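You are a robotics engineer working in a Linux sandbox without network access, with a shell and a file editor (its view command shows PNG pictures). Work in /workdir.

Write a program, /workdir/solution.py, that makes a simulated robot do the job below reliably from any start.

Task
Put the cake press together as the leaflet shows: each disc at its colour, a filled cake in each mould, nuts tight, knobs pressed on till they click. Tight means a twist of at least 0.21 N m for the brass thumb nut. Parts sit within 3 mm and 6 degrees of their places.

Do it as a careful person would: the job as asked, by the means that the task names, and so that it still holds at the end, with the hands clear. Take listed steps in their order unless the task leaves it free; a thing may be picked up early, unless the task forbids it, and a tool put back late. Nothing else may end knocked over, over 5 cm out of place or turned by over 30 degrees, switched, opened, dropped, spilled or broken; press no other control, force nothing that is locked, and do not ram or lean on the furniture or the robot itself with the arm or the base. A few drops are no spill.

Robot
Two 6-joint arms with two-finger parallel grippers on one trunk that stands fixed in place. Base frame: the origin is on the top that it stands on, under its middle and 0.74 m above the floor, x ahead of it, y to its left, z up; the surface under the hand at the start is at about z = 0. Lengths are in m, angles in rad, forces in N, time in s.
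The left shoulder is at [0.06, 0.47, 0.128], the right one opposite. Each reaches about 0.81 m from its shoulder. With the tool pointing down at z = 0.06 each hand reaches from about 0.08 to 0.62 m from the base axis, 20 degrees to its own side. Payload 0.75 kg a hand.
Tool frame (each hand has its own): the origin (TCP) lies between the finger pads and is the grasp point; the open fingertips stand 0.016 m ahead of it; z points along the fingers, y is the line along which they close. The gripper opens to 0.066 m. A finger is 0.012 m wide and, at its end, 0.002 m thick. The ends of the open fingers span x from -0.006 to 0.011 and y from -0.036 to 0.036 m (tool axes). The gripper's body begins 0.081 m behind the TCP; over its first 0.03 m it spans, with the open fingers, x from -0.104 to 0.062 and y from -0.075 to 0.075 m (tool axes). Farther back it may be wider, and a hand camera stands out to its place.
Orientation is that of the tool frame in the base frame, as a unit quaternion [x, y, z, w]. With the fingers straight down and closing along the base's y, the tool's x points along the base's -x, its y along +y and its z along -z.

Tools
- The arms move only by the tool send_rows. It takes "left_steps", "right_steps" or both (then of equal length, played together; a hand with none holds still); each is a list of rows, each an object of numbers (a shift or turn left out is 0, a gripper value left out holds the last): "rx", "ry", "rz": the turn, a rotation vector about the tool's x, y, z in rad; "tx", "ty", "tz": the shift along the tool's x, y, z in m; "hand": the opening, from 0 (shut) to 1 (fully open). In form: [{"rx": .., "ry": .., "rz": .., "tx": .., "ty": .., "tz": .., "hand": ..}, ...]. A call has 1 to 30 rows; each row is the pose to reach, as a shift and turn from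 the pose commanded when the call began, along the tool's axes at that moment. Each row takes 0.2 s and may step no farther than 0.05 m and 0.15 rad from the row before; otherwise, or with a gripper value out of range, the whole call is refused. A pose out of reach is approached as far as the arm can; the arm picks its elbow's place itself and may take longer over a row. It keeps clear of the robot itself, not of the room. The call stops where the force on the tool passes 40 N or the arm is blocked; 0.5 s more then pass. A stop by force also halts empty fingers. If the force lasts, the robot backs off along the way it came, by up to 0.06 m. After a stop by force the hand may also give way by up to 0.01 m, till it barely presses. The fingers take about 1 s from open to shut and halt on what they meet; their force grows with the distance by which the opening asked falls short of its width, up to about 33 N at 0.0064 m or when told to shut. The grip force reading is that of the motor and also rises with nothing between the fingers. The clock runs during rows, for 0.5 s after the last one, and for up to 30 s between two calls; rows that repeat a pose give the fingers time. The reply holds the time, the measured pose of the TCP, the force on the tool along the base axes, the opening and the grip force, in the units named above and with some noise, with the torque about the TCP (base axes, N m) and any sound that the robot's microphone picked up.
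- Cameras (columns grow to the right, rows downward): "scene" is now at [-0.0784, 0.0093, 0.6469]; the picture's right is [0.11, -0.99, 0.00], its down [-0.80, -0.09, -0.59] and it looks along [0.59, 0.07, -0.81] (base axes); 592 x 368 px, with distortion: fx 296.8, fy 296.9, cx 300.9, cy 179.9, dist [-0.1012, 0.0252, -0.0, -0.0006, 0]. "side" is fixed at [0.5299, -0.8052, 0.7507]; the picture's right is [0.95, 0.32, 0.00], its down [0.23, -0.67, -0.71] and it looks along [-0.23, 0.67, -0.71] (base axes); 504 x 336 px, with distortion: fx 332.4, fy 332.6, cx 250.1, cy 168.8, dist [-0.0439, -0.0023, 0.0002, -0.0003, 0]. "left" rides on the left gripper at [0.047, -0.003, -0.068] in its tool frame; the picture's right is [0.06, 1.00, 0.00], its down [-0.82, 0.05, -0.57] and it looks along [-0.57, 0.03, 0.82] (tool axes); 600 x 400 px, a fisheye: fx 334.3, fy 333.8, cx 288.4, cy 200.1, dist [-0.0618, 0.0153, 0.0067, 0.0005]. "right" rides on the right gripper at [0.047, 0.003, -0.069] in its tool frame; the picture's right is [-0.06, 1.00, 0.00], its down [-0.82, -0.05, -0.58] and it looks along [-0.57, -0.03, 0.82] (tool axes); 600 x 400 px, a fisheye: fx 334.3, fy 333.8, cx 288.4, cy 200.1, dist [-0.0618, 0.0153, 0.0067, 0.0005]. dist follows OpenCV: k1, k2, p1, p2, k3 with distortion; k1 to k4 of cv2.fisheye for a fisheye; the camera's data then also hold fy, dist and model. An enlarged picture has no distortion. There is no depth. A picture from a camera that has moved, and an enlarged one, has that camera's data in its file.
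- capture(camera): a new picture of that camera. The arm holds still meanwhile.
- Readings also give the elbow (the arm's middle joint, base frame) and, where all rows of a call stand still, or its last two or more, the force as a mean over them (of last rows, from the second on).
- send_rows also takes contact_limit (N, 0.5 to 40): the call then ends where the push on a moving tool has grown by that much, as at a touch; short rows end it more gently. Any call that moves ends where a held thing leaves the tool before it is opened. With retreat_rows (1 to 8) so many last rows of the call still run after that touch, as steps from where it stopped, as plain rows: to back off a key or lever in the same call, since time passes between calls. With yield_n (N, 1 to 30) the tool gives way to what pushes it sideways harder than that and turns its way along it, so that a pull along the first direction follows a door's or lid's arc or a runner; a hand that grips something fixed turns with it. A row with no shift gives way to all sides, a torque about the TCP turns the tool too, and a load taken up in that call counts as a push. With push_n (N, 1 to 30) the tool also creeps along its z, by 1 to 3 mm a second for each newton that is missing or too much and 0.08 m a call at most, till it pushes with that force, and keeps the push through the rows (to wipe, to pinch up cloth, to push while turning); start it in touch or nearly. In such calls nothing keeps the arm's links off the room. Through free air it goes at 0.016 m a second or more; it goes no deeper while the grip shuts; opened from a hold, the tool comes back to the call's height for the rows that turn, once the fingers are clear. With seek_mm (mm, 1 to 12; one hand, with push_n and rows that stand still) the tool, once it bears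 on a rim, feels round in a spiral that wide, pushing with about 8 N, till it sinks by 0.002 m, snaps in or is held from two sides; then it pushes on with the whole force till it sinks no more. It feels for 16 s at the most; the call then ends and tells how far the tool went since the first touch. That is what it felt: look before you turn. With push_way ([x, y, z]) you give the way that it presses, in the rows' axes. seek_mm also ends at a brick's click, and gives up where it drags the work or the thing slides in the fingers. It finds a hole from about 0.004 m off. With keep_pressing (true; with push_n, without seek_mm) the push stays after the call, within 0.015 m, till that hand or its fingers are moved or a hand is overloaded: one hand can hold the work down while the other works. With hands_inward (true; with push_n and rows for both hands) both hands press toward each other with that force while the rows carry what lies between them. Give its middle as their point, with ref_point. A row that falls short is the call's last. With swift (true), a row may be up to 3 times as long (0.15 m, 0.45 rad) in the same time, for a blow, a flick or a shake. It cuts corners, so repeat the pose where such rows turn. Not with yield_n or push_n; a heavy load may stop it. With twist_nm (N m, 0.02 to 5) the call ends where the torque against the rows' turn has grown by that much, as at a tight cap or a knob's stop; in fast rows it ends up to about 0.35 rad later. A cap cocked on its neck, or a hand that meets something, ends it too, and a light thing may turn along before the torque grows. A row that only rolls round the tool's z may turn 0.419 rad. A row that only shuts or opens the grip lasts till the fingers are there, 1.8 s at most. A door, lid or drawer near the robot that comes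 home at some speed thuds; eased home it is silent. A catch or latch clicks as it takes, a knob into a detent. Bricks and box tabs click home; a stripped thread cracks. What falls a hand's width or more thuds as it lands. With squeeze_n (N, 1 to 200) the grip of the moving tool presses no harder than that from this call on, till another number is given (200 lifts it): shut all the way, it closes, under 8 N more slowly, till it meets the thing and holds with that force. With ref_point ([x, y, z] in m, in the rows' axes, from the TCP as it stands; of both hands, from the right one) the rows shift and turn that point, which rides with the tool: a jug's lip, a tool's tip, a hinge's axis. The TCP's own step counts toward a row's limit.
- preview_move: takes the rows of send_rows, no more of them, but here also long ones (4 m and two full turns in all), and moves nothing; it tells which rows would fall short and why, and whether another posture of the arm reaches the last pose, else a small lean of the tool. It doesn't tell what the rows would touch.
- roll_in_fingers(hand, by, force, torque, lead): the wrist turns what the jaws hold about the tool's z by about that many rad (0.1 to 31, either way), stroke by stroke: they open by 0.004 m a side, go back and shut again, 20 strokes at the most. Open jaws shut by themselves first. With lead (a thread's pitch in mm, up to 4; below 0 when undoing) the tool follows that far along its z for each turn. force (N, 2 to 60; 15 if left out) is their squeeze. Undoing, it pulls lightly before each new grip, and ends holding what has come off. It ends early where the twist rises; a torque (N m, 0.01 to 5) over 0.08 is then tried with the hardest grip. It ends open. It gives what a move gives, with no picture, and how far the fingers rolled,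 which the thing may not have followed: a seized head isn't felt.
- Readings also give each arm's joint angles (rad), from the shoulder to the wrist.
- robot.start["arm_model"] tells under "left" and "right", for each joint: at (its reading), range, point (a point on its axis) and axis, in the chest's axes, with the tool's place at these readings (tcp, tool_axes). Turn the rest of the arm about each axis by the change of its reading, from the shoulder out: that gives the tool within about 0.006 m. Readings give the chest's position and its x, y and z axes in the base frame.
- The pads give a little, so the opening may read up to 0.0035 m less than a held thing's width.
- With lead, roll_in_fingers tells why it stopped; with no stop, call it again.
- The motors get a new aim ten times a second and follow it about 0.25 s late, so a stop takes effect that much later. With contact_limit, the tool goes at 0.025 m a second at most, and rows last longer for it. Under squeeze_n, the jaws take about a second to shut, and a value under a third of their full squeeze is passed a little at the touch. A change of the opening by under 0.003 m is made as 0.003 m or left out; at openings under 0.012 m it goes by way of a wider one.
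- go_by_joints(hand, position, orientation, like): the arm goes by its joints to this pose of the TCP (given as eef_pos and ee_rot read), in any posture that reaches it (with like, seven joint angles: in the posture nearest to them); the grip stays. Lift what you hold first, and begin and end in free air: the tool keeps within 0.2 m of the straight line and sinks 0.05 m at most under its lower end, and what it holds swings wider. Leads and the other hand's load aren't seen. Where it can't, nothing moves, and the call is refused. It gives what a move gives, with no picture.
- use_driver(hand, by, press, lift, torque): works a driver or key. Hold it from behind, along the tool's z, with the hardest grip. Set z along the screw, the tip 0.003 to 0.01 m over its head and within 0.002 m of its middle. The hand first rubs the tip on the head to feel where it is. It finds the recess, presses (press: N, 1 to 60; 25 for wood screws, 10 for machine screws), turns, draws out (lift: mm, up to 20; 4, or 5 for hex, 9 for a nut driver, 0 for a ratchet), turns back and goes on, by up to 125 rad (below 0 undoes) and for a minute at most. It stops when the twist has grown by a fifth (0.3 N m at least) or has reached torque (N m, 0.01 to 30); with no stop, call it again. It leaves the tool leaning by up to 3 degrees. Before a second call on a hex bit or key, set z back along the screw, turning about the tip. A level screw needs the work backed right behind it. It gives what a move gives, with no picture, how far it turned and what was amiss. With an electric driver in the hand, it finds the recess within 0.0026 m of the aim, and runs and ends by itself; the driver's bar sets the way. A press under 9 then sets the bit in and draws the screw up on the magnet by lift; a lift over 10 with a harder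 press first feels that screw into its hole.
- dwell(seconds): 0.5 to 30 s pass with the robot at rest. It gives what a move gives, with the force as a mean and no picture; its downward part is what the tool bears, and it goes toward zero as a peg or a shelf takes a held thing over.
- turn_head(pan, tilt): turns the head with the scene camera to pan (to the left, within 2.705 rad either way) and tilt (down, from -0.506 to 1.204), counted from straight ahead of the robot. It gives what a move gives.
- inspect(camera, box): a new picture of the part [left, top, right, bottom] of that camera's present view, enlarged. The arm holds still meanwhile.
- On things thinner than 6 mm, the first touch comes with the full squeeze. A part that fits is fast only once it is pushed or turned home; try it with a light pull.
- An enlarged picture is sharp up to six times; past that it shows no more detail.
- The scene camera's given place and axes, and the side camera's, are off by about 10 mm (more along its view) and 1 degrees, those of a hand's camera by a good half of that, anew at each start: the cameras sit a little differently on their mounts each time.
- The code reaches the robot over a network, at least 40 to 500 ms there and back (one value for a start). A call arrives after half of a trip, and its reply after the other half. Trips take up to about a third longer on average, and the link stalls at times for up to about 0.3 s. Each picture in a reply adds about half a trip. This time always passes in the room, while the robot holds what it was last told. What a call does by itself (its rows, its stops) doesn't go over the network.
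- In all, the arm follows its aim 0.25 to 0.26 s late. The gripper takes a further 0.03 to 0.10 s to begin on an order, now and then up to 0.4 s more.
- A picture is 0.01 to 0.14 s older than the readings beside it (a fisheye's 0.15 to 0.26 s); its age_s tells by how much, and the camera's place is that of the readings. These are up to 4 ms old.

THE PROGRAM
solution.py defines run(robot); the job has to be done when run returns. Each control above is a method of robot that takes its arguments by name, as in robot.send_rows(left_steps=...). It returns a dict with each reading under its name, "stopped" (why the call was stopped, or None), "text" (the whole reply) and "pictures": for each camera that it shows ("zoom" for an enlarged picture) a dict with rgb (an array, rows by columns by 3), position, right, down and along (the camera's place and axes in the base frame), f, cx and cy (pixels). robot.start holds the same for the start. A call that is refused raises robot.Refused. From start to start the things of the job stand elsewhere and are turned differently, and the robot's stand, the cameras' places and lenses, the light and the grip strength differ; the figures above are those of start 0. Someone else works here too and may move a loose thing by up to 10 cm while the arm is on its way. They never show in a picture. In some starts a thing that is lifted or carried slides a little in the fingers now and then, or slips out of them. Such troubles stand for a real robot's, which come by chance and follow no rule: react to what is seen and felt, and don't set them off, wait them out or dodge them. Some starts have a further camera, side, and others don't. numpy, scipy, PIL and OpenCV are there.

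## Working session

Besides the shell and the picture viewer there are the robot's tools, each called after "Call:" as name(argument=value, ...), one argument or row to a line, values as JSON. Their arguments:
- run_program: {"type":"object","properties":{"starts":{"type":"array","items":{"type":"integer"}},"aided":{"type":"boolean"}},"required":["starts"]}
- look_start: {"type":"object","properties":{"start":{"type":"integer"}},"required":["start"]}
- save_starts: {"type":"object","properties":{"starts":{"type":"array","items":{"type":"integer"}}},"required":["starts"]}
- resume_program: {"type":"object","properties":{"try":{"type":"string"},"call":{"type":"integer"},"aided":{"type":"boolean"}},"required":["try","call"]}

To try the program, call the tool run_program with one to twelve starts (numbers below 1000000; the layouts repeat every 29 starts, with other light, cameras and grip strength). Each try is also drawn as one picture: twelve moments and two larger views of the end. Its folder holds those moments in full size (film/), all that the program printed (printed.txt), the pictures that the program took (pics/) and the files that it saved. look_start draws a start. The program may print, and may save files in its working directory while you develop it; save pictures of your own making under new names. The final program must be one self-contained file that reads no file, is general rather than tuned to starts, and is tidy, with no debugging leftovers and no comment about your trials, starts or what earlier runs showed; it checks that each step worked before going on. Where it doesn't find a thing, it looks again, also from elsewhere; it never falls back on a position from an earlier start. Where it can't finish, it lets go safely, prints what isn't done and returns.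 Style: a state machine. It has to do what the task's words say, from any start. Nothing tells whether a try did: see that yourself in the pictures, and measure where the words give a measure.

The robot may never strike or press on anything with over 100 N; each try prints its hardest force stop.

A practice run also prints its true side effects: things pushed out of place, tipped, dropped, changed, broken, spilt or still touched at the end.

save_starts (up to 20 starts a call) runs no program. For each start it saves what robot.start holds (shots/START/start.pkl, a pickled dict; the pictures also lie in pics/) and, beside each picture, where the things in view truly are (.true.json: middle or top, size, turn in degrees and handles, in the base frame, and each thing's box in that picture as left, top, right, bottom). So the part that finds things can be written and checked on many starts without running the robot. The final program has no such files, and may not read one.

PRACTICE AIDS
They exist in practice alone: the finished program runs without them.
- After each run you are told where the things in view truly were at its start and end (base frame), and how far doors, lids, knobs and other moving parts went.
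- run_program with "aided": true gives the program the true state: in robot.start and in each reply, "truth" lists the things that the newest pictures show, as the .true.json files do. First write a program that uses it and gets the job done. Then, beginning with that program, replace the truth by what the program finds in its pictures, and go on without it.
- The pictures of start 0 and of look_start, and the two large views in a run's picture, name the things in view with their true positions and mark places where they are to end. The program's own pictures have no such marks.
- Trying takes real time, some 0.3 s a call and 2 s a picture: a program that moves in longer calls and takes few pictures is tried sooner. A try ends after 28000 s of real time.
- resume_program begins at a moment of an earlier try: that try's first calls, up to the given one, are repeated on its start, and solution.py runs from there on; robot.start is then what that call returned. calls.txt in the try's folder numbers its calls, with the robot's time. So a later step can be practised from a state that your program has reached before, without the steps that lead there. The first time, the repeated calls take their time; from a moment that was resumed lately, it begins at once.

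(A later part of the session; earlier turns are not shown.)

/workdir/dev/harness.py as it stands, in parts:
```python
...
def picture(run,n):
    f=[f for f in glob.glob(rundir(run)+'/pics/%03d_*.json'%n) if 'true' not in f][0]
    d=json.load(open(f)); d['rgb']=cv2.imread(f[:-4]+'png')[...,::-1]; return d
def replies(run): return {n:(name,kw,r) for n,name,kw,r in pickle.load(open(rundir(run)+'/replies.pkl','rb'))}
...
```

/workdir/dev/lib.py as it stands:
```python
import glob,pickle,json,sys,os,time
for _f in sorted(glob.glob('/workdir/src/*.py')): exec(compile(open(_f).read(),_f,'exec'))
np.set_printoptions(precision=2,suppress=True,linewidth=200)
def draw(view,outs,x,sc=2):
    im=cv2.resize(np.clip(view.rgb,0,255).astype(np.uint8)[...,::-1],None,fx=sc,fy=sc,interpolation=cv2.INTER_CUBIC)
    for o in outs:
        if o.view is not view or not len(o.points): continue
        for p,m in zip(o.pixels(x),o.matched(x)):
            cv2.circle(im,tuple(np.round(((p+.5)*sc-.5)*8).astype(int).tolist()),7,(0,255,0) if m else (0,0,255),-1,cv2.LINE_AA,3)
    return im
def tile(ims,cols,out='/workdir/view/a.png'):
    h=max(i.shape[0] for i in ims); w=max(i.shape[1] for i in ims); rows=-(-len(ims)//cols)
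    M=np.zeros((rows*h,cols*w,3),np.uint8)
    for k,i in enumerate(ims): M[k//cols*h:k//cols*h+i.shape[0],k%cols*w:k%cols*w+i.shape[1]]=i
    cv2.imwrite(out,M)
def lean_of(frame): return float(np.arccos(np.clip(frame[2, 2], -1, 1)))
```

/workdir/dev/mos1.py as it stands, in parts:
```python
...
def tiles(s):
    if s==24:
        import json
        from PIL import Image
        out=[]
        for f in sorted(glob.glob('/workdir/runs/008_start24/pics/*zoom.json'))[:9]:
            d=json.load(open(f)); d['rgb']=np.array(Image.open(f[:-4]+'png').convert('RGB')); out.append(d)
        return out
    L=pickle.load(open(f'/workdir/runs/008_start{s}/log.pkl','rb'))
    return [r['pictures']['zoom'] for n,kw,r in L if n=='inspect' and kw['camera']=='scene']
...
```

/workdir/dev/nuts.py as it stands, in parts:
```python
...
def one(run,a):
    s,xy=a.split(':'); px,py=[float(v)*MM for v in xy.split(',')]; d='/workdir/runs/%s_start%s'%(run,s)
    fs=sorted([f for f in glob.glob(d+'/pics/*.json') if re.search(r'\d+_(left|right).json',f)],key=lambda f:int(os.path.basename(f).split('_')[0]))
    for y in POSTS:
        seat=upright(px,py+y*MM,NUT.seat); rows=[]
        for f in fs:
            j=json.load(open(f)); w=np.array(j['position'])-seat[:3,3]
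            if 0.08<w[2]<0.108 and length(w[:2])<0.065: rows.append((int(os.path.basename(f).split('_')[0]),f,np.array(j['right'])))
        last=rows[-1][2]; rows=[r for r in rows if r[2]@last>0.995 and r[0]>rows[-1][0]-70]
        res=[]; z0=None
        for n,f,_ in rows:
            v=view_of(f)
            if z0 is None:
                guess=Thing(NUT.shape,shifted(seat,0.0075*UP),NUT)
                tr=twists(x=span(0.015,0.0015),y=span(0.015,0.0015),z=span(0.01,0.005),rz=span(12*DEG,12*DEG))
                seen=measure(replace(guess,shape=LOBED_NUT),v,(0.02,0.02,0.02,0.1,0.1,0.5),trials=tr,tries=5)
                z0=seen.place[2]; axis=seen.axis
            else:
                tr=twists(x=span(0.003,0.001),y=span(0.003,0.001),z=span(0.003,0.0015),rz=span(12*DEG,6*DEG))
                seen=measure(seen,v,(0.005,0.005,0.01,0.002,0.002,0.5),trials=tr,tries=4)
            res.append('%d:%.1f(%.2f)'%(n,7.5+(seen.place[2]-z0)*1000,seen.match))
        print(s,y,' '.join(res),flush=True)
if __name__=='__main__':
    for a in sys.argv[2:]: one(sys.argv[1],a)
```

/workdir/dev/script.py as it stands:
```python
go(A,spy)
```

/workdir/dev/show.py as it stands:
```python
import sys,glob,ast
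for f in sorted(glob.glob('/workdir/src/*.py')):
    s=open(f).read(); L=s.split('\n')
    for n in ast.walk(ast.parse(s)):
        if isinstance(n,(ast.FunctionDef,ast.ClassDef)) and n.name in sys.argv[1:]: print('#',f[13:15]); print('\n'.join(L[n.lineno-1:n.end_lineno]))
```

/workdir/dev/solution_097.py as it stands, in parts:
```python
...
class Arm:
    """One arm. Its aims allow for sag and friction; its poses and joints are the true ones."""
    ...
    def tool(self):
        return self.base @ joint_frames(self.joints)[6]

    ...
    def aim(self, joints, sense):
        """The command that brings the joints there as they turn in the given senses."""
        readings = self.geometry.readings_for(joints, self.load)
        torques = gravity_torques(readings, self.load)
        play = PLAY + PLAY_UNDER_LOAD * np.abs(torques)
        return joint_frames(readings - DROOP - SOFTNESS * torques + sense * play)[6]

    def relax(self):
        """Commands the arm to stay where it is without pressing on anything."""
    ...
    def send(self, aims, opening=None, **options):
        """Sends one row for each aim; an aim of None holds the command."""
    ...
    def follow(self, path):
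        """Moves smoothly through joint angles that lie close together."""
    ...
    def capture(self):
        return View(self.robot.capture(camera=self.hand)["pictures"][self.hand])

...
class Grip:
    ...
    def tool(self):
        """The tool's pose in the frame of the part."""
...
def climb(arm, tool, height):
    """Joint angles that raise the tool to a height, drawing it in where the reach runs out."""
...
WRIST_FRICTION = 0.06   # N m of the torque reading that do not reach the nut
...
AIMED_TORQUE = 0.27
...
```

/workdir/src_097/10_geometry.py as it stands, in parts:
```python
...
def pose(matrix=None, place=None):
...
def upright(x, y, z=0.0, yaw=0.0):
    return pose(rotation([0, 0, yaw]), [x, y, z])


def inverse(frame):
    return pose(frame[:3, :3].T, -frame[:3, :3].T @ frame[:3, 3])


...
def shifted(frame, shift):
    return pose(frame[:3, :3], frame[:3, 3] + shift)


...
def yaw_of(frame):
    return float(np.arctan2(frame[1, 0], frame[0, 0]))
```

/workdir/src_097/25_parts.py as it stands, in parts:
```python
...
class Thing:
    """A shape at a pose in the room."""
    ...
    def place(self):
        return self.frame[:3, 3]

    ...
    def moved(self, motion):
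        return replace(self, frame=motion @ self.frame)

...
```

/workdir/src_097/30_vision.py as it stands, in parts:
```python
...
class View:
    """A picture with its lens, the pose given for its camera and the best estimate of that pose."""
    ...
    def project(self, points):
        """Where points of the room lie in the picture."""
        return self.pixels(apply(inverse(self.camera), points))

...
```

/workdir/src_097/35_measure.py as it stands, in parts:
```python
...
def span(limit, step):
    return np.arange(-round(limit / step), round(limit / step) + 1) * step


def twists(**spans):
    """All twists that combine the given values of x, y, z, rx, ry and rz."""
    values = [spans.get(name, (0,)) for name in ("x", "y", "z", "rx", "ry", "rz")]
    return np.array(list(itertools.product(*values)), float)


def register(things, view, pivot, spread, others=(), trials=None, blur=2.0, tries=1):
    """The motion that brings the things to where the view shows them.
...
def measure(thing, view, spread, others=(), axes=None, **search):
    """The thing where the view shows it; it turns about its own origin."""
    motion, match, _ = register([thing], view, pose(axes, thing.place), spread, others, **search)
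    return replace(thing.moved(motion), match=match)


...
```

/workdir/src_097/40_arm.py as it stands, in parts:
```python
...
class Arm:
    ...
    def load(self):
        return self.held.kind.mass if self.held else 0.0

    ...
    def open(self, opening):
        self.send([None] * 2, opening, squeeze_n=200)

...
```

View /workdir/view/a.png

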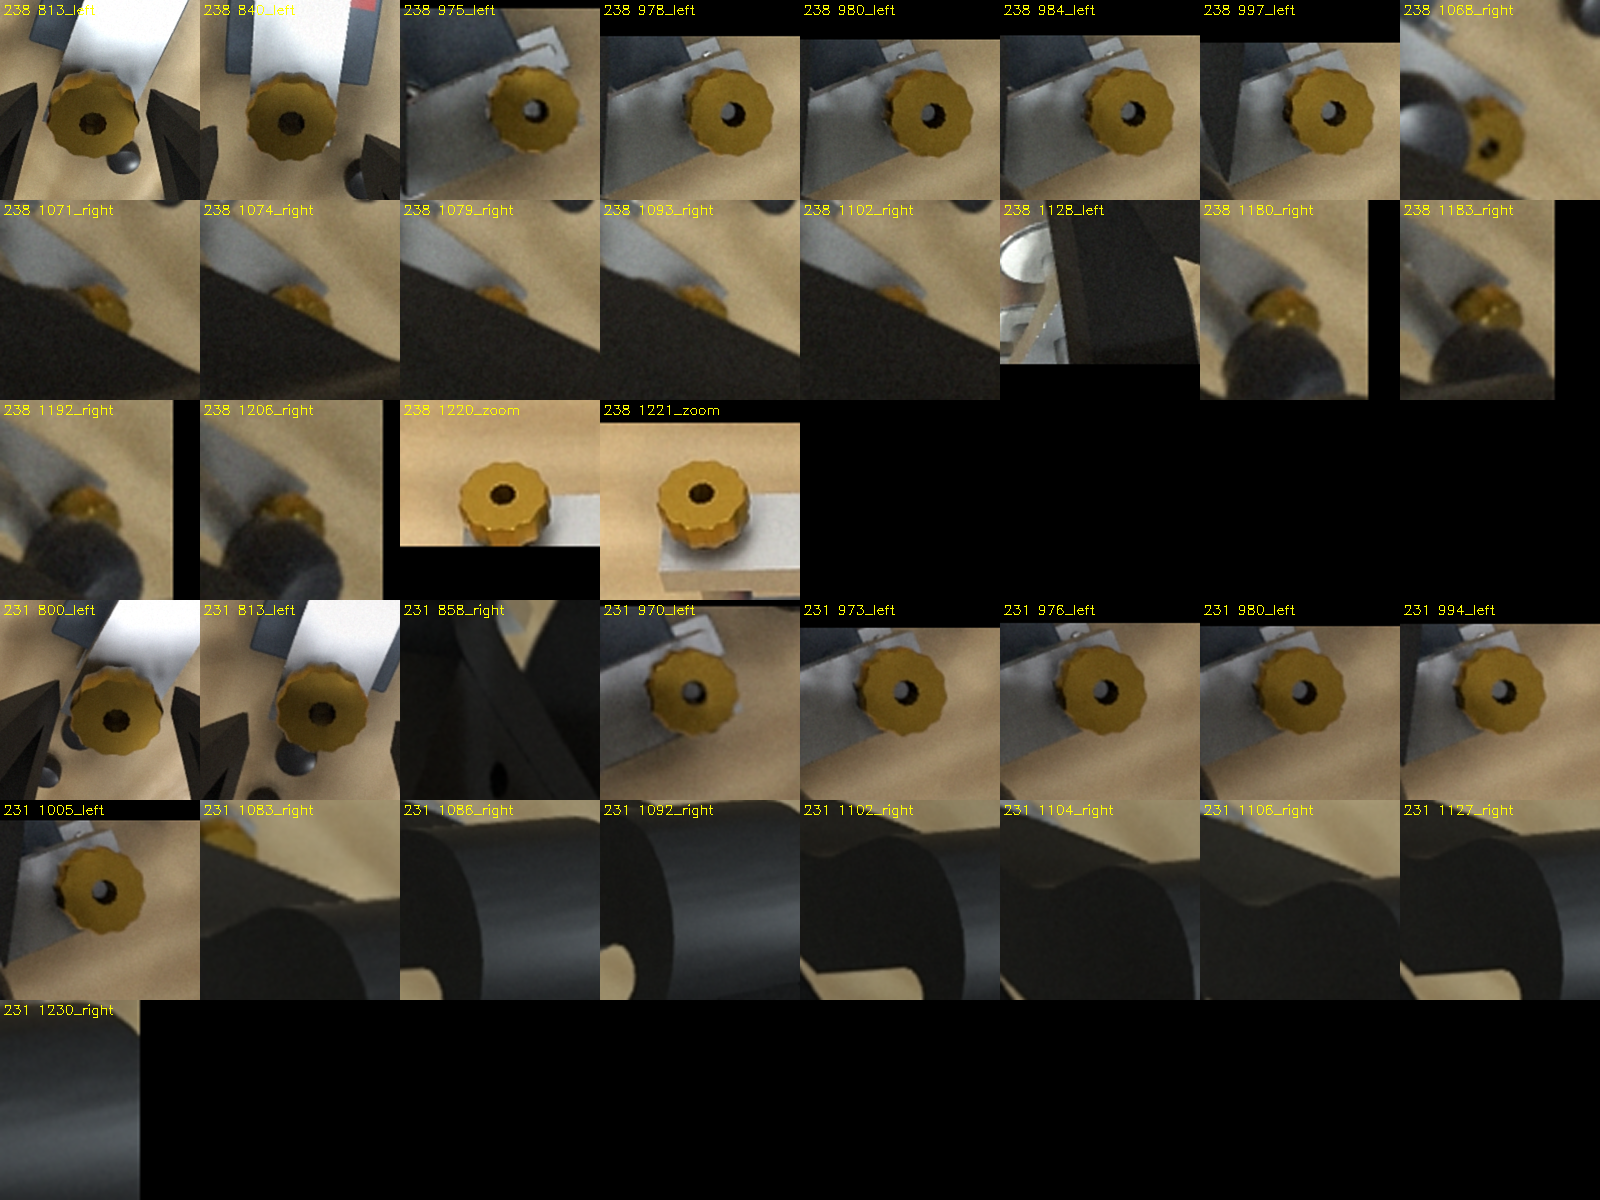

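```bash
cd /workdir && ls runs/098_start238/film runs/098_start231/film runs/098_start233/film | tr '\n' ' '; echo; cd dev && cat > nutz.py <<'E'
"""nutz.py RUN start:px,py ...: end height of each nut over the bar, from the last enlarged scene pictures"""
from lib import *
import re
def view_of(f):
    j=json.load(open(f)); j['rgb']=cv2.imread(f[:-4]+'png')[...,::-1]; return View(j)
def joint(v,px,py,y):
    """camera by bar + plate, then the nut along its stud"""
    plate=Thing(PLATE,upright(px,py)); bar=Thing(BAR.shape,upright(px,py,BAR.seat),BAR)
    nut=Thing(LOBED_NUT,upright(px,py+y*MM,NUT.seat),NUT)
    rods=[Thing(k.shape,upright(px,py+s*MM,k.seat),k) for s in STATIONS for k in (MOULD,PLUNGER,KNOB)]
    m,mb,_=register([bar],v,pose(None,nut.place),(0.02,0.02,0.001,0.02,0.02,0.03),rods+[nut],twists(x=span(0.024,0.001),y=span(0.024,0.001)),2,3)
    v.camera=inverse(m)@v.camera
    seen=measure(nut,v,(0.00001,0.00001,0.01,0,0,0.5),trials=twists(z=span(0.004,0.0005),rz=span(12*DEG,6*DEG)),tries=4)
    return (seen.place[2]-NUT.seat)*1000,mb,seen.match,seen,bar
if __name__=='__main__':
  for a in sys.argv[2:]:
    s,xy=a.split(':'); px,py=[float(v)*MM for v in xy.split(',')]; d='/workdir/runs/%s_start%s'%(sys.argv[1],s)
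    fs=sorted(glob.glob(d+'/pics/*zoom.json'),key=lambda f:int(os.path.basename(f).split('_')[0]))[-9:]
    out=[]
    for y in POSTS:
        best=None
        for f in fs:
            v=view_of(f); p=v.project(np.array([px,py+y*MM,.115])); edge=min(p.min(),(v.size-p).min())
            if best is None or edge>best[0]: best=edge,v
        z,mb,mn,_,_=joint(best[1],px,py,y); out.append('%+.1f (bar %.2f nut %.2f edge %d)'%(z,mb,mn,best[0]))
    print(s,' | '.join(out),flush=True)
E
python nutz.py 098 238:300,-35 231:300,-35 233:300,15 229:250,-35 230:300,-35 232:300,-35
```

```text
runs/098_start231/film: 00_0s.png 01_84s.png 02_149s.png 03_230s.png 04_355s.png 05_581s.png 06_904s.png 07_1120s.png 08_1380s.png 09_1700s.png 10_2092s.png 11_2501s.png  runs/098_start233/film: 00_0s.png 01_82s.png 02_143s.png 03_228s.png 04_360s.png 05_549s.png 06_763s.png 07_998s.png 08_1230s.png 09_1520s.png 10_1872s.png 11_2301s.png  runs/098_start238/film: 00_0s.png 01_76s.png 02_135s.png 03_212s.png 04_335s.png 05_521s.png 06_728s.png 07_945s.png 08_1168s.png 09_1436s.png 10_1775s.png 11_2177s.png 
238 +2.6 (bar 0.82 nut 0.80 edge 40) | -0.8 (bar 0.83 nut 0.48 edge 40)
231 -0.8 (bar 0.81 nut 0.51 edge 64) | -1.4 (bar 0.80 nut 0.30 edge 64)
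233 -0.4 (bar 0.86 nut 0.87 edge 66) | -2.3 (bar 0.85 nut 0.54 edge 66)
229 +1.0 (bar 0.80 nut 0.22 edge 94) | -0.6 (bar 0.78 nut 0.26 edge 46)
230 -1.1 (bar 0.69 nut 0.83 edge 44) | -0.4 (bar 0.72 nut 0.76 edge 45)
232 +0.7 (bar 0.80 nut 0.84 edge 50) | +0.6 (bar 0.78 nut 0.46 edge 50)
```

View /workdir/runs/098_start238/film.png

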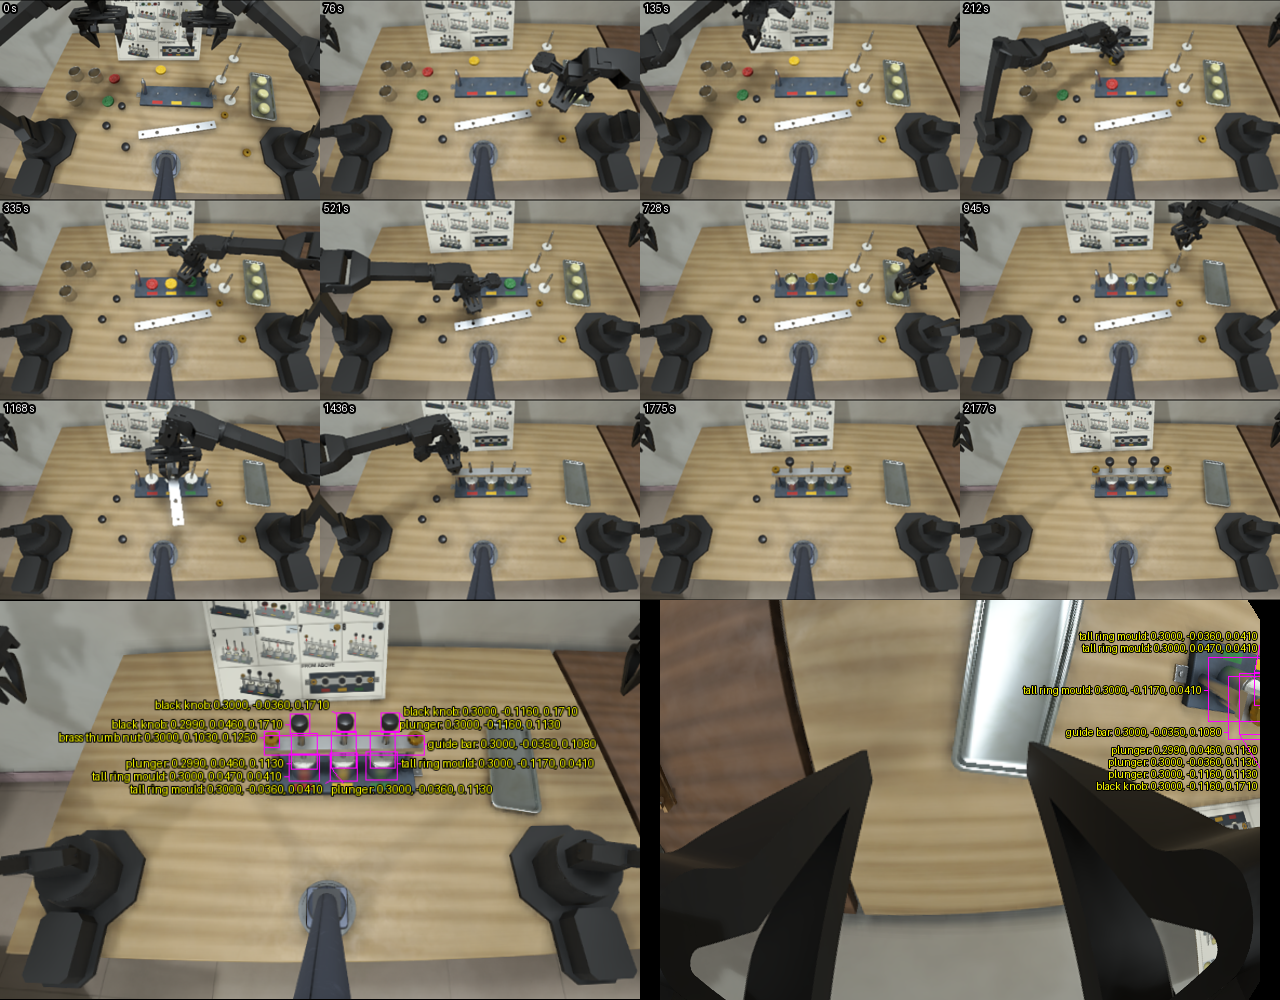

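```bash
cd /workdir/dev && cat > nutabs.py <<'E'
"""nutabs.py RUN start:px,py,post pic...: nut height over the bar in hand pictures"""
from lib import *
def view_of(f):
    j=json.load(open(f)); j['rgb']=cv2.imread(f[:-4]+'png')[...,::-1]; return View(j)
def height(v,px,py,y,z0=0.002):
    plate=Thing(PLATE,upright(px,py)); bar=Thing(BAR.shape,upright(px,py,BAR.seat),BAR)
    nut=Thing(LOBED_NUT,upright(px,py+y*MM,NUT.seat+z0),NUT)
    tr=twists(x=span(0.015,0.0015),y=span(0.015,0.0015),z=span(0.01,0.005),rz=span(12*DEG,12*DEG))
    seen=measure(nut,v,(0.02,0.02,0.02,0.001,0.001,0.5),trials=tr,tries=5)
    v.camera=shifted(v.camera,nut.place-seen.place); nut=replace(seen,frame=shifted(seen.frame,nut.place-seen.place))
    piv=pose(None,nut.place+0.018*UP)
    rods=[Thing(k.shape,upright(px,py+s*MM,k.seat),k) for s in STATIONS for k in (MOULD,PLUNGER)]
    m,mb,cov=register([bar,plate],v,piv,(0.003,0.003,0.01,0.1,0.1,0.1),rods+[nut],twists(rx=span(6*DEG,DEG),ry=span(6*DEG,DEG),rz=span(4*DEG,2*DEG),z=span(0.004,0.004)),2,4)
    v.camera=inverse(m)@v.camera; nut=nut.moved(inverse(m)); nut.frame=upright(*nut.place,yaw_of(nut.frame))
    seen=measure(nut,v,(0.002,0.002,0.01,0.0,0.0,0.5))
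    return (seen.place[2]-NUT.seat)*1000,mb,seen.match,cov[2,2]**.5*1000,yaw_of(seen.frame)/DEG%30,[bar,plate,seen],rods
if __name__=='__main__':
    s,xy=sys.argv[2].split(':'); px,py,y=[float(v) for v in xy.split(',')]; d='/workdir/runs/%s_start%s'%(sys.argv[1],s); ims=[]
    for n in sys.argv[3:]:
        v=view_of(glob.glob(d+'/pics/%03d_*.json'%int(n))[0]); r=height(v,px*MM,py*MM,y)
        print(s,n,'z %+.1f  bar m %.2f nut m %.2f sd %.1f yaw %.0f'%r[:5],flush=True)
E
(python nutabs.py 098 238:300,-35,138 779 784 789 795 800 807 813 840 978 997 > /tmp/a1 &  python nutabs.py 098 231:300,-35,138 763 770 776 781 787 792 800 813 973 994 > /tmp/a2; wait); cat /tmp/a1 /tmp/a2; python show.py Arm
```

```text
238 779 z +6.0  bar m 0.89 nut m 0.74 sd 0.7 yaw 12
238 784 z +5.1  bar m 0.90 nut m 0.78 sd 0.7 yaw 3
238 789 z +3.9  bar m 0.91 nut m 0.80 sd 0.6 yaw 27
238 795 z +2.7  bar m 0.88 nut m 0.79 sd 0.7 yaw 21
238 800 z +1.4  bar m 0.89 nut m 0.72 sd 0.7 yaw 14
238 807 z +0.7  bar m 0.91 nut m 0.78 sd 0.6 yaw 1
238 813 z +0.3  bar m 0.88 nut m 0.73 sd 0.7 yaw 23
238 840 z -0.7  bar m 0.77 nut m 0.82 sd 0.8 yaw 19
238 978 z +0.4  bar m 0.54 nut m 0.77 sd 0.7 yaw 19
238 997 z +1.0  bar m 0.56 nut m 0.79 sd 0.7 yaw 19
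231 763 z +7.0  bar m 0.71 nut m 0.68 sd 0.9 yaw 4
231 770 z +6.1  bar m 0.85 nut m 0.64 sd 0.9 yaw 1
231 776 z +4.9  bar m 0.87 nut m 0.64 sd 0.8 yaw 3
231 781 z +3.8  bar m 0.88 nut m 0.67 sd 0.7 yaw 3
231 787 z +2.6  bar m 0.88 nut m 0.71 sd 0.8 yaw 27
231 792 z +1.5  bar m 0.89 nut m 0.66 sd 0.8 yaw 15
231 800 z +0.9  bar m 0.87 nut m 0.58 sd 0.8 yaw 12
231 813 z -1.0  bar m 0.91 nut m 0.81 sd 0.7 yaw 4
231 973 z -0.2  bar m 0.55 nut m 0.80 sd 0.7 yaw 3
231 994 z -1.3  bar m 0.51 nut m 0.77 sd 0.8 yaw 3
# 40
class Arm:
    """One arm. Its aims allow for sag and friction; its poses and joints are the true ones."""

    def __init__(self, robot, hand):
        self.robot, self.hand = robot, hand
        self.side = np.sign(SHOULDERS[hand][1])
        self.shoulder = upright(*np.array(SHOULDERS[hand]) * MM, 0.128)
        self.held = None      # a part, with its pose in the tool's frame
        self.command = None   # the pose last commanded, from the shoulder
        self.clicked = False  # whether it has heard something snap home
        self.read(robot.start)
        given = View(robot.start["pictures"][hand]).given
        self.geometry = Geometry(self.shoulder, inverse(self.shoulder @ self.read_pose) @ given)

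    def read(self, reply):
        matrix = Rotation.from_quat(reply[self.hand + "_ee_rot"]).as_matrix()
        self.read_pose = inverse(self.shoulder) @ pose(matrix, reply[self.hand + "_eef_pos"])
        coarse = np.delete(reply[self.hand + "_joint angles"], 2) * np.where(JOINT_AXES @ UP, -self.side, 1)
        frames = joint_frames(coarse)
        rest = self.read_pose[:3, 3] - frames[6, :3, 3]
        self.readings = coarse + np.linalg.lstsq(levers(frames, frames[6, :3, 3]).T, rest, rcond=0.02)[0]
        self.opening = reply[self.hand + "_gripper_width"]
        self.squeeze = reply[self.hand + "_gripper_force"]
        self.clicked |= any(sound in str(reply.get("heard")) for sound in ("snap", "click"))
        return reply

    @property
    def load(self):
        return self.held.kind.mass if self.held else 0.0

    @property
    def joints(self):
        return self.readings + self.geometry.slack(self.readings, self.load)

    @property
    def base(self):
        return self.geometry.base

    @property
    def limits(self):
        return np.array([JOINT_LOW, JOINT_HIGH]) + self.geometry.zeros

    @property
    def tool(self):
        return self.base @ joint_frames(self.joints)[6]

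    def joints_for(self, tool):
        return joints_at(inverse(self.base) @ tool)

    def aim(self, joints, sense):
        """The command that brings the joints there as they turn in the given senses."""
        readings = self.geometry.readings_for(joints, self.load)
        torques = gravity_torques(readings, self.load)
        play = PLAY + PLAY_UNDER_LOAD * np.abs(torques)
        return joint_frames(readings - DROOP - SOFTNESS * torques + sense * play)[6]

    def relax(self):
        """Commands the arm to stay where it is without pressing on anything."""
        aim = self.aim(self.joints, 0)
        goal = self.shoulder @ aim
        try:
            self.read(self.robot.go_by_joints(hand=self.hand, position=goal[:3, 3].tolist(),
                                              orientation=Rotation.from_matrix(goal[:3, :3]).as_quat().tolist()))
        except self.robot.Refused:
            self.shy_away()
        self.command = aim

    def shy_away(self):
        """The robot keeps its hands off its own body: moves a little away from the nearest part of that."""
        place = (self.shoulder @ self.read_pose)[:3, 3]
        away = min(place * (1, 1, 0), (place - self.shoulder[:3, 3]) * (1, 1, 0), key=length)
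        row = dict(zip(ROW_KEYS, (0.012 * unit(away) @ self.read_pose[:3, :3]).tolist()))
        self.read(self.robot.send_rows(**{self.hand + "_steps": [row] * 2}))
        self.command = None
        raise Setback(f"the {self.hand} hand has come too near the robot's body")

    def send(self, aims, opening=None, **options):
        """Sends one row for each aim; an aim of None holds the command."""
        if self.command is None:
            self.relax()
        rows = []
        for aim in aims:
            step = np.eye(4) if aim is None else inverse(self.command) @ aim
            rows.append(dict(zip(ROW_KEYS, difference(step, np.eye(4)).tolist())))
            if opening is not None:
                rows[-1]["hand"] = float(np.clip(opening / FULL_OPENING, 0, 1))
        reply = self.read(self.robot.send_rows(**{self.hand + "_steps": rows}, **options))
        if reply["stopped"] or "push_n" in options or "out of reach" in reply["text"]:
            self.command = None
        elif aims[-1] is not None:
            self.command = aims[-1]
        return reply

    def follow(self, path):
        """Moves smoothly through joint angles that lie close together."""
        path = np.vstack([self.joints, np.clip(path, *self.limits)])
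        tools = joint_frames(path)[:, 6]
        steps = np.array([difference(after, before) for before, after in zip(tools, tools[1:])])
        turns = np.abs(np.diff(path, axis=0))
        times = np.r_[0, np.cumsum(np.maximum.reduce([length(steps[:, :3]) / 0.022, length(steps[:, 3:]) / 0.075,
                                                      turns.max(1) / 0.075]) + 1e-9)]
        count = int(max(times[-1], 20 * np.sqrt(min(turns.sum(0).max(), 1)))) + 1
        if count > 28:
            half = np.searchsorted(times, times[-1] / 2)
            self.follow(path[1:half + 1])
            self.follow(path[half + 1:])
            return
        share = np.linspace(0, 1, count + 1)
        rows = np.array([np.interp(share ** 2 * (3 - 2 * share) * times[-1], times, angles) for angles in path.T]).T
        senses = np.sign(np.diff(rows, axis=0)) * (turns.sum(0) > LEAST_TURN)
        aims = [self.aim(joints, sense) for joints, sense in zip(rows[1:], senses)]
        reply = self.send(aims + [aims[-1], self.aim(rows[-1], 0)], swift=True)
        if reply["stopped"]:
            raise Setback(f"the {self.hand} arm was stopped: {reply['stopped']}")
        if "robot's body" in reply["text"] and length((self.base @ tools[-1] - self.tool)[:3, 3]) > 0.02:
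            self.shy_away()

    def move_straight(self, goal):
        start = self.tool
        way = difference(goal, start)
        way[3:] *= np.abs(way[3:]) > 0.004
        count = int(max(length(way[:3]) / 0.01, length(way[3:]) / 0.03)) + 1
        self.follow([self.joints_for(nudged(start, way * (step + 1) / count)) for step in range(count)])

    def settle(self, goal, tolerance, tries=5):
        """Moves to the goal again and again till the tool is that close beside it."""
        for _ in range(tries):
            error = difference(goal, self.tool)
            if length(error[:2]) < tolerance and abs(error[2]) < tolerance + MM and length(error[3:]) < 0.012:
                return
            self.move_straight(goal)
        error = difference(goal, self.tool)
        if length(error[:2]) > tolerance + 0.003 or abs(error[2]) > 0.008:
            raise Setback(f"the {self.hand} hand does not get where it should")

    def push(self, tool, force):
        """Pushes from that pose of the tool with about that force."""
        joints = self.joints_for(tool)
        frames = joint_frames(joints)
        torques = levers(frames, frames[6, :3, 3]) @ force
        sense = np.clip(torques / min(1, 0.3 * length(force)), -1, 1)
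        return self.send([self.aim(joints + torques / STIFFNESS, sense)] * 3, swift=True)

    def sink_till_touch(self, depth=0.3, force=6):
        """Lets the tool sink under a light push till it rests on something, or by the depth."""
        start, sunk = self.tool, 0.0
        while sunk < depth:
            self.push(shifted(start, -sunk * UP), -force * UP)
            before, sunk = sunk, start[2, 3] - self.tool[2, 3]
            if sunk < before + MM:
                return

    def roll(self, angle, step, sink=0.0, **options):
        """Turns the last joint by the angle, a step in each row, while the tool sinks."""
        joints, count = self.joints, int(abs(angle) / step) + 1
        turns = self.joints_for(shifted(self.tool, -sink * UP)) - joints
        turns[5] = angle
        sense = np.sign(turns) * (np.abs(turns) > LEAST_TURN)
        return self.send([self.aim(joints + turns * (row + 1) / count, sense) for row in range(count)],
                         swift=True, **options)

    def open(self, opening):
        self.send([None] * 2, opening, squeeze_n=200)

    def shut(self, force):
        self.send([None] * 4, 0.0, squeeze_n=force)

    @property
    def empty(self):
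        """Whether shut fingers have met each other."""
        return self.opening < 0.002

    def grips(self, width):
        return 0.75 * width - 0.002 < self.opening < width + 0.002 and self.squeeze > 0.6

    def capture(self):
        return View(self.robot.capture(camera=self.hand)["pictures"][self.hand])

    def look(self):
        """A picture from the hand, with its true pose and the fingers masked."""
        view = self.capture()
        view.camera = self.tool @ self.geometry.mount
        points = finger_edges(self.opening).points
        mask = np.zeros(view.blocked.shape, np.uint8)
        for side in (-1, 1):
            finger = points[side * points[:, 1] > 0]
            root = [(x, side * (self.opening / 2 + y), -0.055) for x in (-0.029, 0.027) for y in (0.005, 0.03)]
            pixels = view.project(apply(self.tool, np.vstack([finger, root])))
            cv2.fillConvexPoly(mask, cv2.convexHull(np.int32(pixels)), 1)
        view.blocked = cv2.dilate(mask, np.ones((11, 11))) > 0
        return view
```

```bash
cd /workdir && cat dev/wrapper.py; ls runs/096_start209/pics | head -8; sed -n 753,760p runs/098_start238/calls.txt; python - <<'E'
import pickle
R=pickle.load(open('/workdir/runs/096_start209/replies.pkl','rb'))
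for n,name,kw,r in R:
    if r.get('truth'):
        T=r['truth']; T=T['things'] if isinstance(T,dict) else T
        print(type(r['truth']), len(T)); print([t for t in T if 'nut' in t['name']][:1] or T[0]); break
E
grep -n "^PAD" src/*.py
```

```text
import sys; sys.path.insert(0,'/workdir/dev')
from harness import *
def run(robot):
    ck=open('/workdir/dev/resume.txt').read().split()
    A,spy=begin(robot,glob.glob(rundir(ck[0])+'/ck/%s*'%ck[1])[0] if ck and robot.start.get('clock',1)>0 else None)
    exec(open('/workdir/dev/script.py').read(),dict(globals(),A=A,spy=spy))
522_right.json
522_right.png
526_right.json
526_right.png
530_right.json
530_right.png
534_right.json
534_right.png
753 1420.8 s send_rows
754 1423.5 s send_rows
755 1423.5 s capture
756 1425.2 s send_rows
757 1426.6 s send_rows
758 1428.0 s send_rows
759 1429.6 s send_rows
760 1430.6 s send_rows
<class 'list'> 16
[{'name': 'brass thumb nut', 'centre': [0.208, -0.236, 0.009], 'size': [0.03, 0.03, 0.018], 'yaw': -75.0, 'tilt': 0, 'foot_top_z': [0.0, 0.018]}]
src/60_plan.py:8:PAD = np.array([0.002, 0.0, 0.012])   # the middle of what the fingers grip with, in the tool's frame
```

```bash
cd /workdir && cat > dev/nut_probe.py <<'E'
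import sys; sys.path.insert(0,'/workdir/dev')
from lib import *
def run(robot):
    def tr(tag):
        r=robot.capture(camera='left'); T=r.get('truth') or []
        print(tag,'t=%.0f'%r['clock'],[(t['centre'],t['yaw'],t['tilt']) for t in T if 'nut' in t['name'] or 'bar' in t['name']],r.get('heard') or '')
        return r
    class R:
        start=tr('begin'); Refused=robot.Refused
        def __getattr__(s,n): return getattr(robot,n)
    arm=Arm(R(),'left'); arm.command=arm.aim(arm.joints,0); arm.relax()
    joints,torques,reached=arm.joints,[0.0,0.0],0.0
    while reached<AIMED_TORQUE and len(torques)<50:
        joints[5]+=0.018
        r=arm.send([arm.aim(joints,0)]*2); torques.append(r['left_moment'][2]-WRIST_FRICTION)
        reached=max(reached,np.mean(torques[-3:]))
        print('  %.2f F=%s z=%.4f w=%.4f'%(torques[-1],r['left_contact_force'],r['left_eef_pos'][2],arm.opening),r.get('heard') or '',r['stopped'] or '')
        if len(torques)%6==0: tr('twist')
    tr('tight'); arm.open(0.039); tr('open'); arm.follow(climb(arm,arm.tool,arm.tool[2,3]+0.02)); tr('up')
    for k in range(8):
        robot.dwell(seconds=30); tr('dwell')
E
cp dev/nut_probe.py solution.py
```

```text
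(no output)
```

Call:
resume_program(
  try="098_start238",
  call=759,
  aided=true,
)

```text
start 238: the program crashed; ended at 1430 s after 1 calls; force stops 0; side effects: press nut is still touched; picture: runs/099_start238/film.png
truly, at the start (base frame, m): red pattern disc middle [0.384, 0.263, 0.007], turned -73.0 degrees; tall ring mould middle [0.257, 0.416, 0.025], turned -167.0 degrees; filled cake middle [0.245, -0.415, 0.017], turned -100.0 degrees; plunger middle [0.285, -0.272, 0.057], turned -168.0 degrees; yellow pattern disc middle [0.445, 0.042, 0.007], turned 171.0 degrees; tall ring mould middle [0.385, 0.349, 0.025], turned -94.0 degrees; filled cake middle [0.319, -0.429, 0.017], turned -30.0 degrees; plunger middle [0.397, -0.247, 0.057], turned -56.0 degrees; green pattern disc middle [0.259, 0.267, 0.007], turned 93.0 degrees; tall ring mould middle [0.392, 0.451, 0.025], turned 168.0 degrees; filled cake middle [0.393, -0.442, 0.017], turned 40.0 degrees; plunger middle [0.536, -0.334, 0.057], turned -53.0 degrees; guide bar middle [0.139, -0.041, 0.006], turned 101.0 degrees; black knob middle [0.233, 0.198, 0.014], turned 57.0 degrees; black knob middle [0.06, 0.154, 0.014], turned 13.0 degrees; black knob middle [0.141, 0.246, 0.014], turned -7.0 degrees
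truly, at the end (base frame, m): red pattern disc middle [0.3, 0.048, 0.023], turned -87.0 degrees; tall ring mould middle [0.3, -0.117, 0.041], turned 123.0 degrees; filled cake middle [0.301, -0.034, 0.043], turned -61.0 degrees; plunger middle [0.3, 0.047, 0.113], turned -137.0 degrees; tall ring mould middle [0.3, 0.047, 0.041], turned -133.0 degrees; filled cake middle [0.3, 0.048, 0.043], turned 18.0 degrees; plunger middle [0.301, -0.035, 0.113], turned -26.0 degrees; green pattern disc middle [0.3, -0.117, 0.023], turned 42.0 degrees; tall ring mould middle [0.301, -0.034, 0.041], turned -41.0 degrees; filled cake middle [0.3, -0.119, 0.043], turned 92.0 degrees; plunger middle [0.3, -0.118, 0.113], turned -12.0 degrees; guide bar middle [0.3, -0.035, 0.108], turned -90.0 degrees; black knob middle [0.233, 0.198, 0.014], turned 57.0 degrees; black knob middle [0.06, 0.154, 0.014], turned 13.0 degrees; black knob middle [0.141, 0.246, 0.014], turned -7.0 degrees; brass thumb nut middle [0.3, 0.103, 0.123], turned -36.0 degrees
Traceback (most recent call last):
  File "solution.py", line 8, in run
    class R:
  File "solution.py", line 9, in R
    start=tr('begin'); Refused=robot.Refused
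  File "solution.py", line 6, in tr
    print(tag,'t=%.0f'%r['clock'],[(t['centre'],t['yaw'],t['tilt']) for t in T if 'nut' in t['name'] or 'bar' in t['name']],r.get('heard') or '')
                       ~^^^^^^^^^
KeyError: 'clock'
```

```bash
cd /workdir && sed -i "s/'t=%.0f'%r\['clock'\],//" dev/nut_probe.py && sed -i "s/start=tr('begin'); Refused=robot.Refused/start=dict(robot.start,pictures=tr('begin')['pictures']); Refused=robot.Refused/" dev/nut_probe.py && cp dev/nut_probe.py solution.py
```

```text
(no output)
```

Call:
resume_program(
  try="098_start238",
  call=759,
  aided=true,
)

```text
start 238: the program ran to its end; ended at 1700 s after 45 calls; force stops 0; side effects: none; picture: runs/100_start238/film.png
truly, at the start (base frame, m): red pattern disc middle [0.384, 0.263, 0.007], turned -73.0 degrees; tall ring mould middle [0.257, 0.416, 0.025], turned -167.0 degrees; filled cake middle [0.245, -0.415, 0.017], turned -100.0 degrees; plunger middle [0.285, -0.272, 0.057], turned -168.0 degrees; yellow pattern disc middle [0.445, 0.042, 0.007], turned 171.0 degrees; tall ring mould middle [0.385, 0.349, 0.025], turned -94.0 degrees; filled cake middle [0.319, -0.429, 0.017], turned -30.0 degrees; plunger middle [0.397, -0.247, 0.057], turned -56.0 degrees; green pattern disc middle [0.259, 0.267, 0.007], turned 93.0 degrees; tall ring mould middle [0.392, 0.451, 0.025], turned 168.0 degrees; filled cake middle [0.393, -0.442, 0.017], turned 40.0 degrees; plunger middle [0.536, -0.334, 0.057], turned -53.0 degrees; guide bar middle [0.139, -0.041, 0.006], turned 101.0 degrees; black knob middle [0.233, 0.198, 0.014], turned 57.0 degrees; black knob middle [0.06, 0.154, 0.014], turned 13.0 degrees; black knob middle [0.141, 0.246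, 0.014], turned -7.0 degrees
truly, at the end (base frame, m): tall ring mould middle [0.3, -0.117, 0.041], turned 123.0 degrees; plunger middle [0.3, 0.047, 0.113], turned -137.0 degrees; tall ring mould middle [0.3, 0.047, 0.041], turned -133.0 degrees; plunger middle [0.301, -0.035, 0.113], turned -26.0 degrees; tall ring mould middle [0.301, -0.034, 0.041], turned -41.0 degrees; plunger middle [0.3, -0.118, 0.113], turned -12.0 degrees; guide bar middle [0.3, -0.035, 0.108], turned -90.0 degrees; black knob middle [0.233, 0.198, 0.014], turned 57.0 degrees; black knob middle [0.06, 0.154, 0.014], turned 13.0 degrees; black knob middle [0.141, 0.246, 0.014], turned -7.0 degrees; brass thumb nut middle [0.3, 0.103, 0.123], turned -41.0 degrees; brass thumb nut middle [0.055, -0.301, 0.009], turned 149.0 degrees; narrow steel tray middle [0.319, -0.429, 0.006], turned -100.0 degrees; leaflet middle [0.609, 0.061, 0.133], turned -88.0 degrees
 ([0.3, 0.103, 0.123], -36.0, 0), ([0.055, -0.301, 0.009], 149.0, 0)] 
  0.08 F=[0.6, 0.0, 0.0] z=0.1373 w=0.0290  
  0.20 F=[0.6, 0.2, -0.2] z=0.1373 w=0.0290  
  0.18 F=[0.1, -0.3, 0.9] z=0.1373 w=0.0290  
  0.21 F=[0.6, 0.0, 0.0] z=0.1373 w=0.0290  
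twist [([0.3, -0.035, 0.108], -90.0, 0), ([0.3, 0.103, 0.123], -39.0, 0), ([0.055, -0.301, 0.009], 149.0, 0)] 
  0.15 F=[0.4, 0.3, -0.5] z=0.1373 w=0.0289  
  0.19 F=[2.0, -3.5, -0.1] z=0.1373 w=0.0289  
  0.11 F=[2.7, -3.1, -0.7] z=0.1373 w=0.0288  
  0.06 F=[-1.9, 3.1, -0.1] z=0.1373 w=0.0288  
  0.05 F=[-1.2, 3.0, 0.2] z=0.1373 w=0.0287  
  0.10 F=[-1.2, 2.7, -0.2] z=0.1374 w=0.0286  
twist [([0.3, -0.035, 0.108], -90.0, 0), ([0.3, 0.103, 0.123], -39.0, 0), ([0.055, -0.301, 0.009], 149.0, 0)] 
  -0.02 F=[0.7, -2.4, -0.1] z=0.1374 w=0.0286  
  0.07 F=[3.5, -5.7, 2.6] z=0.1374 w=0.0284  
  0.09 F=[3.1, -2.5, 0.4] z=0.1373 w=0.0284  
  0.17 F=[0.7, -1.1, 0.1] z=0.1373 w=0.0284  
  0.27 F=[-0.4, 2.6, -0.4] z=0.1374 w=0.0284  
  0.27 F=[4.5, -5.6, 3.0] z=0.1373 w=0.0283  
twist [([0.3, -0.035, 0.108], -90.0, 0), ([0.3, 0.103, 0.123], -39.0, 0), ([0.055, -0.301, 0.009], 149.0, 0)] 
  0.18 F=[-2.9, 7.1, 0.1] z=0.1374 w=0.0283  
  0.33 F=[-0.1, 1.9, 0.3] z=0.1374 w=0.0283  
  0.32 F=[-1.9, 3.2, 1.0] z=0.1374 w=0.0283  
tight [([0.3, -0.035, 0.108], -90.0, 0), ([0.3, 0.103, 0.123], -41.0, 0), ([0.055, -0.301, 0.009], 149.0, 0)] 
open [([0.3, -0.035, 0.108], -90.0, 0), ([0.3, 0.103, 0.123], -41.0, 0), ([0.055, -0.301, 0.009], 149.0, 0)] 
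up [([0.3, -0.035, 0.108], -90.0, 0), ([0.3, 0.103, 0.123], -41.0, 0), ([0.055, -0.301, 0.009], 149.0, 0)] 
dwell [([0.3, -0.035, 0.108], -90.0, 0), ([0.3, 0.103, 0.123], -41.0, 0), ([0.055, -0.301, 0.009], 149.0, 0)] 
dwell [([0.3, -0.035, 0.108], -90.0, 0), ([0.3, 0.103, 0.123], -41.0, 0), ([0.055, -0.301, 0.009], 149.0, 0)] 
dwell [([0.3, -0.035, 0.108], -90.0, 0), ([0.3, 0.103, 0.123], -41.0, 0), ([0.055, -0.301, 0.009], 149.0, 0)] 
dwell [([0.3, -0.035, 0.108], -90.0, 0), ([0.3, 0.103, 0.123], -41.0, 0), ([0.055, -0.301, 0.009], 149.0, 0)] 
dwell [([0.3, -0.035, 0.108], -90.0, 0), ([0.3, 0.103, 0.123], -41.0, 0), ([0.055, -0.301, 0.009], 149.0, 0)] 
dwell [([0.3, -0.035, 0.108], -90.0, 0), ([0.3, 0.103, 0.123], -41.0, 0), ([0.055, -0.301, 0.009], 149.0, 0)] 
dwell [([0.3, -0.035, 0.108], -90.0, 0), ([0.3, 0.103, 0.123], -41.0, 0), ([0.055, -0.301, 0.009], 149.0, 0)] 
dwell [([0.3, -0.035, 0.108], -90.0, 0), ([0.3, 0.103, 0.123], -41.0, 0), ([0.055, -0.301, 0.009], 149.0, 0)]
```

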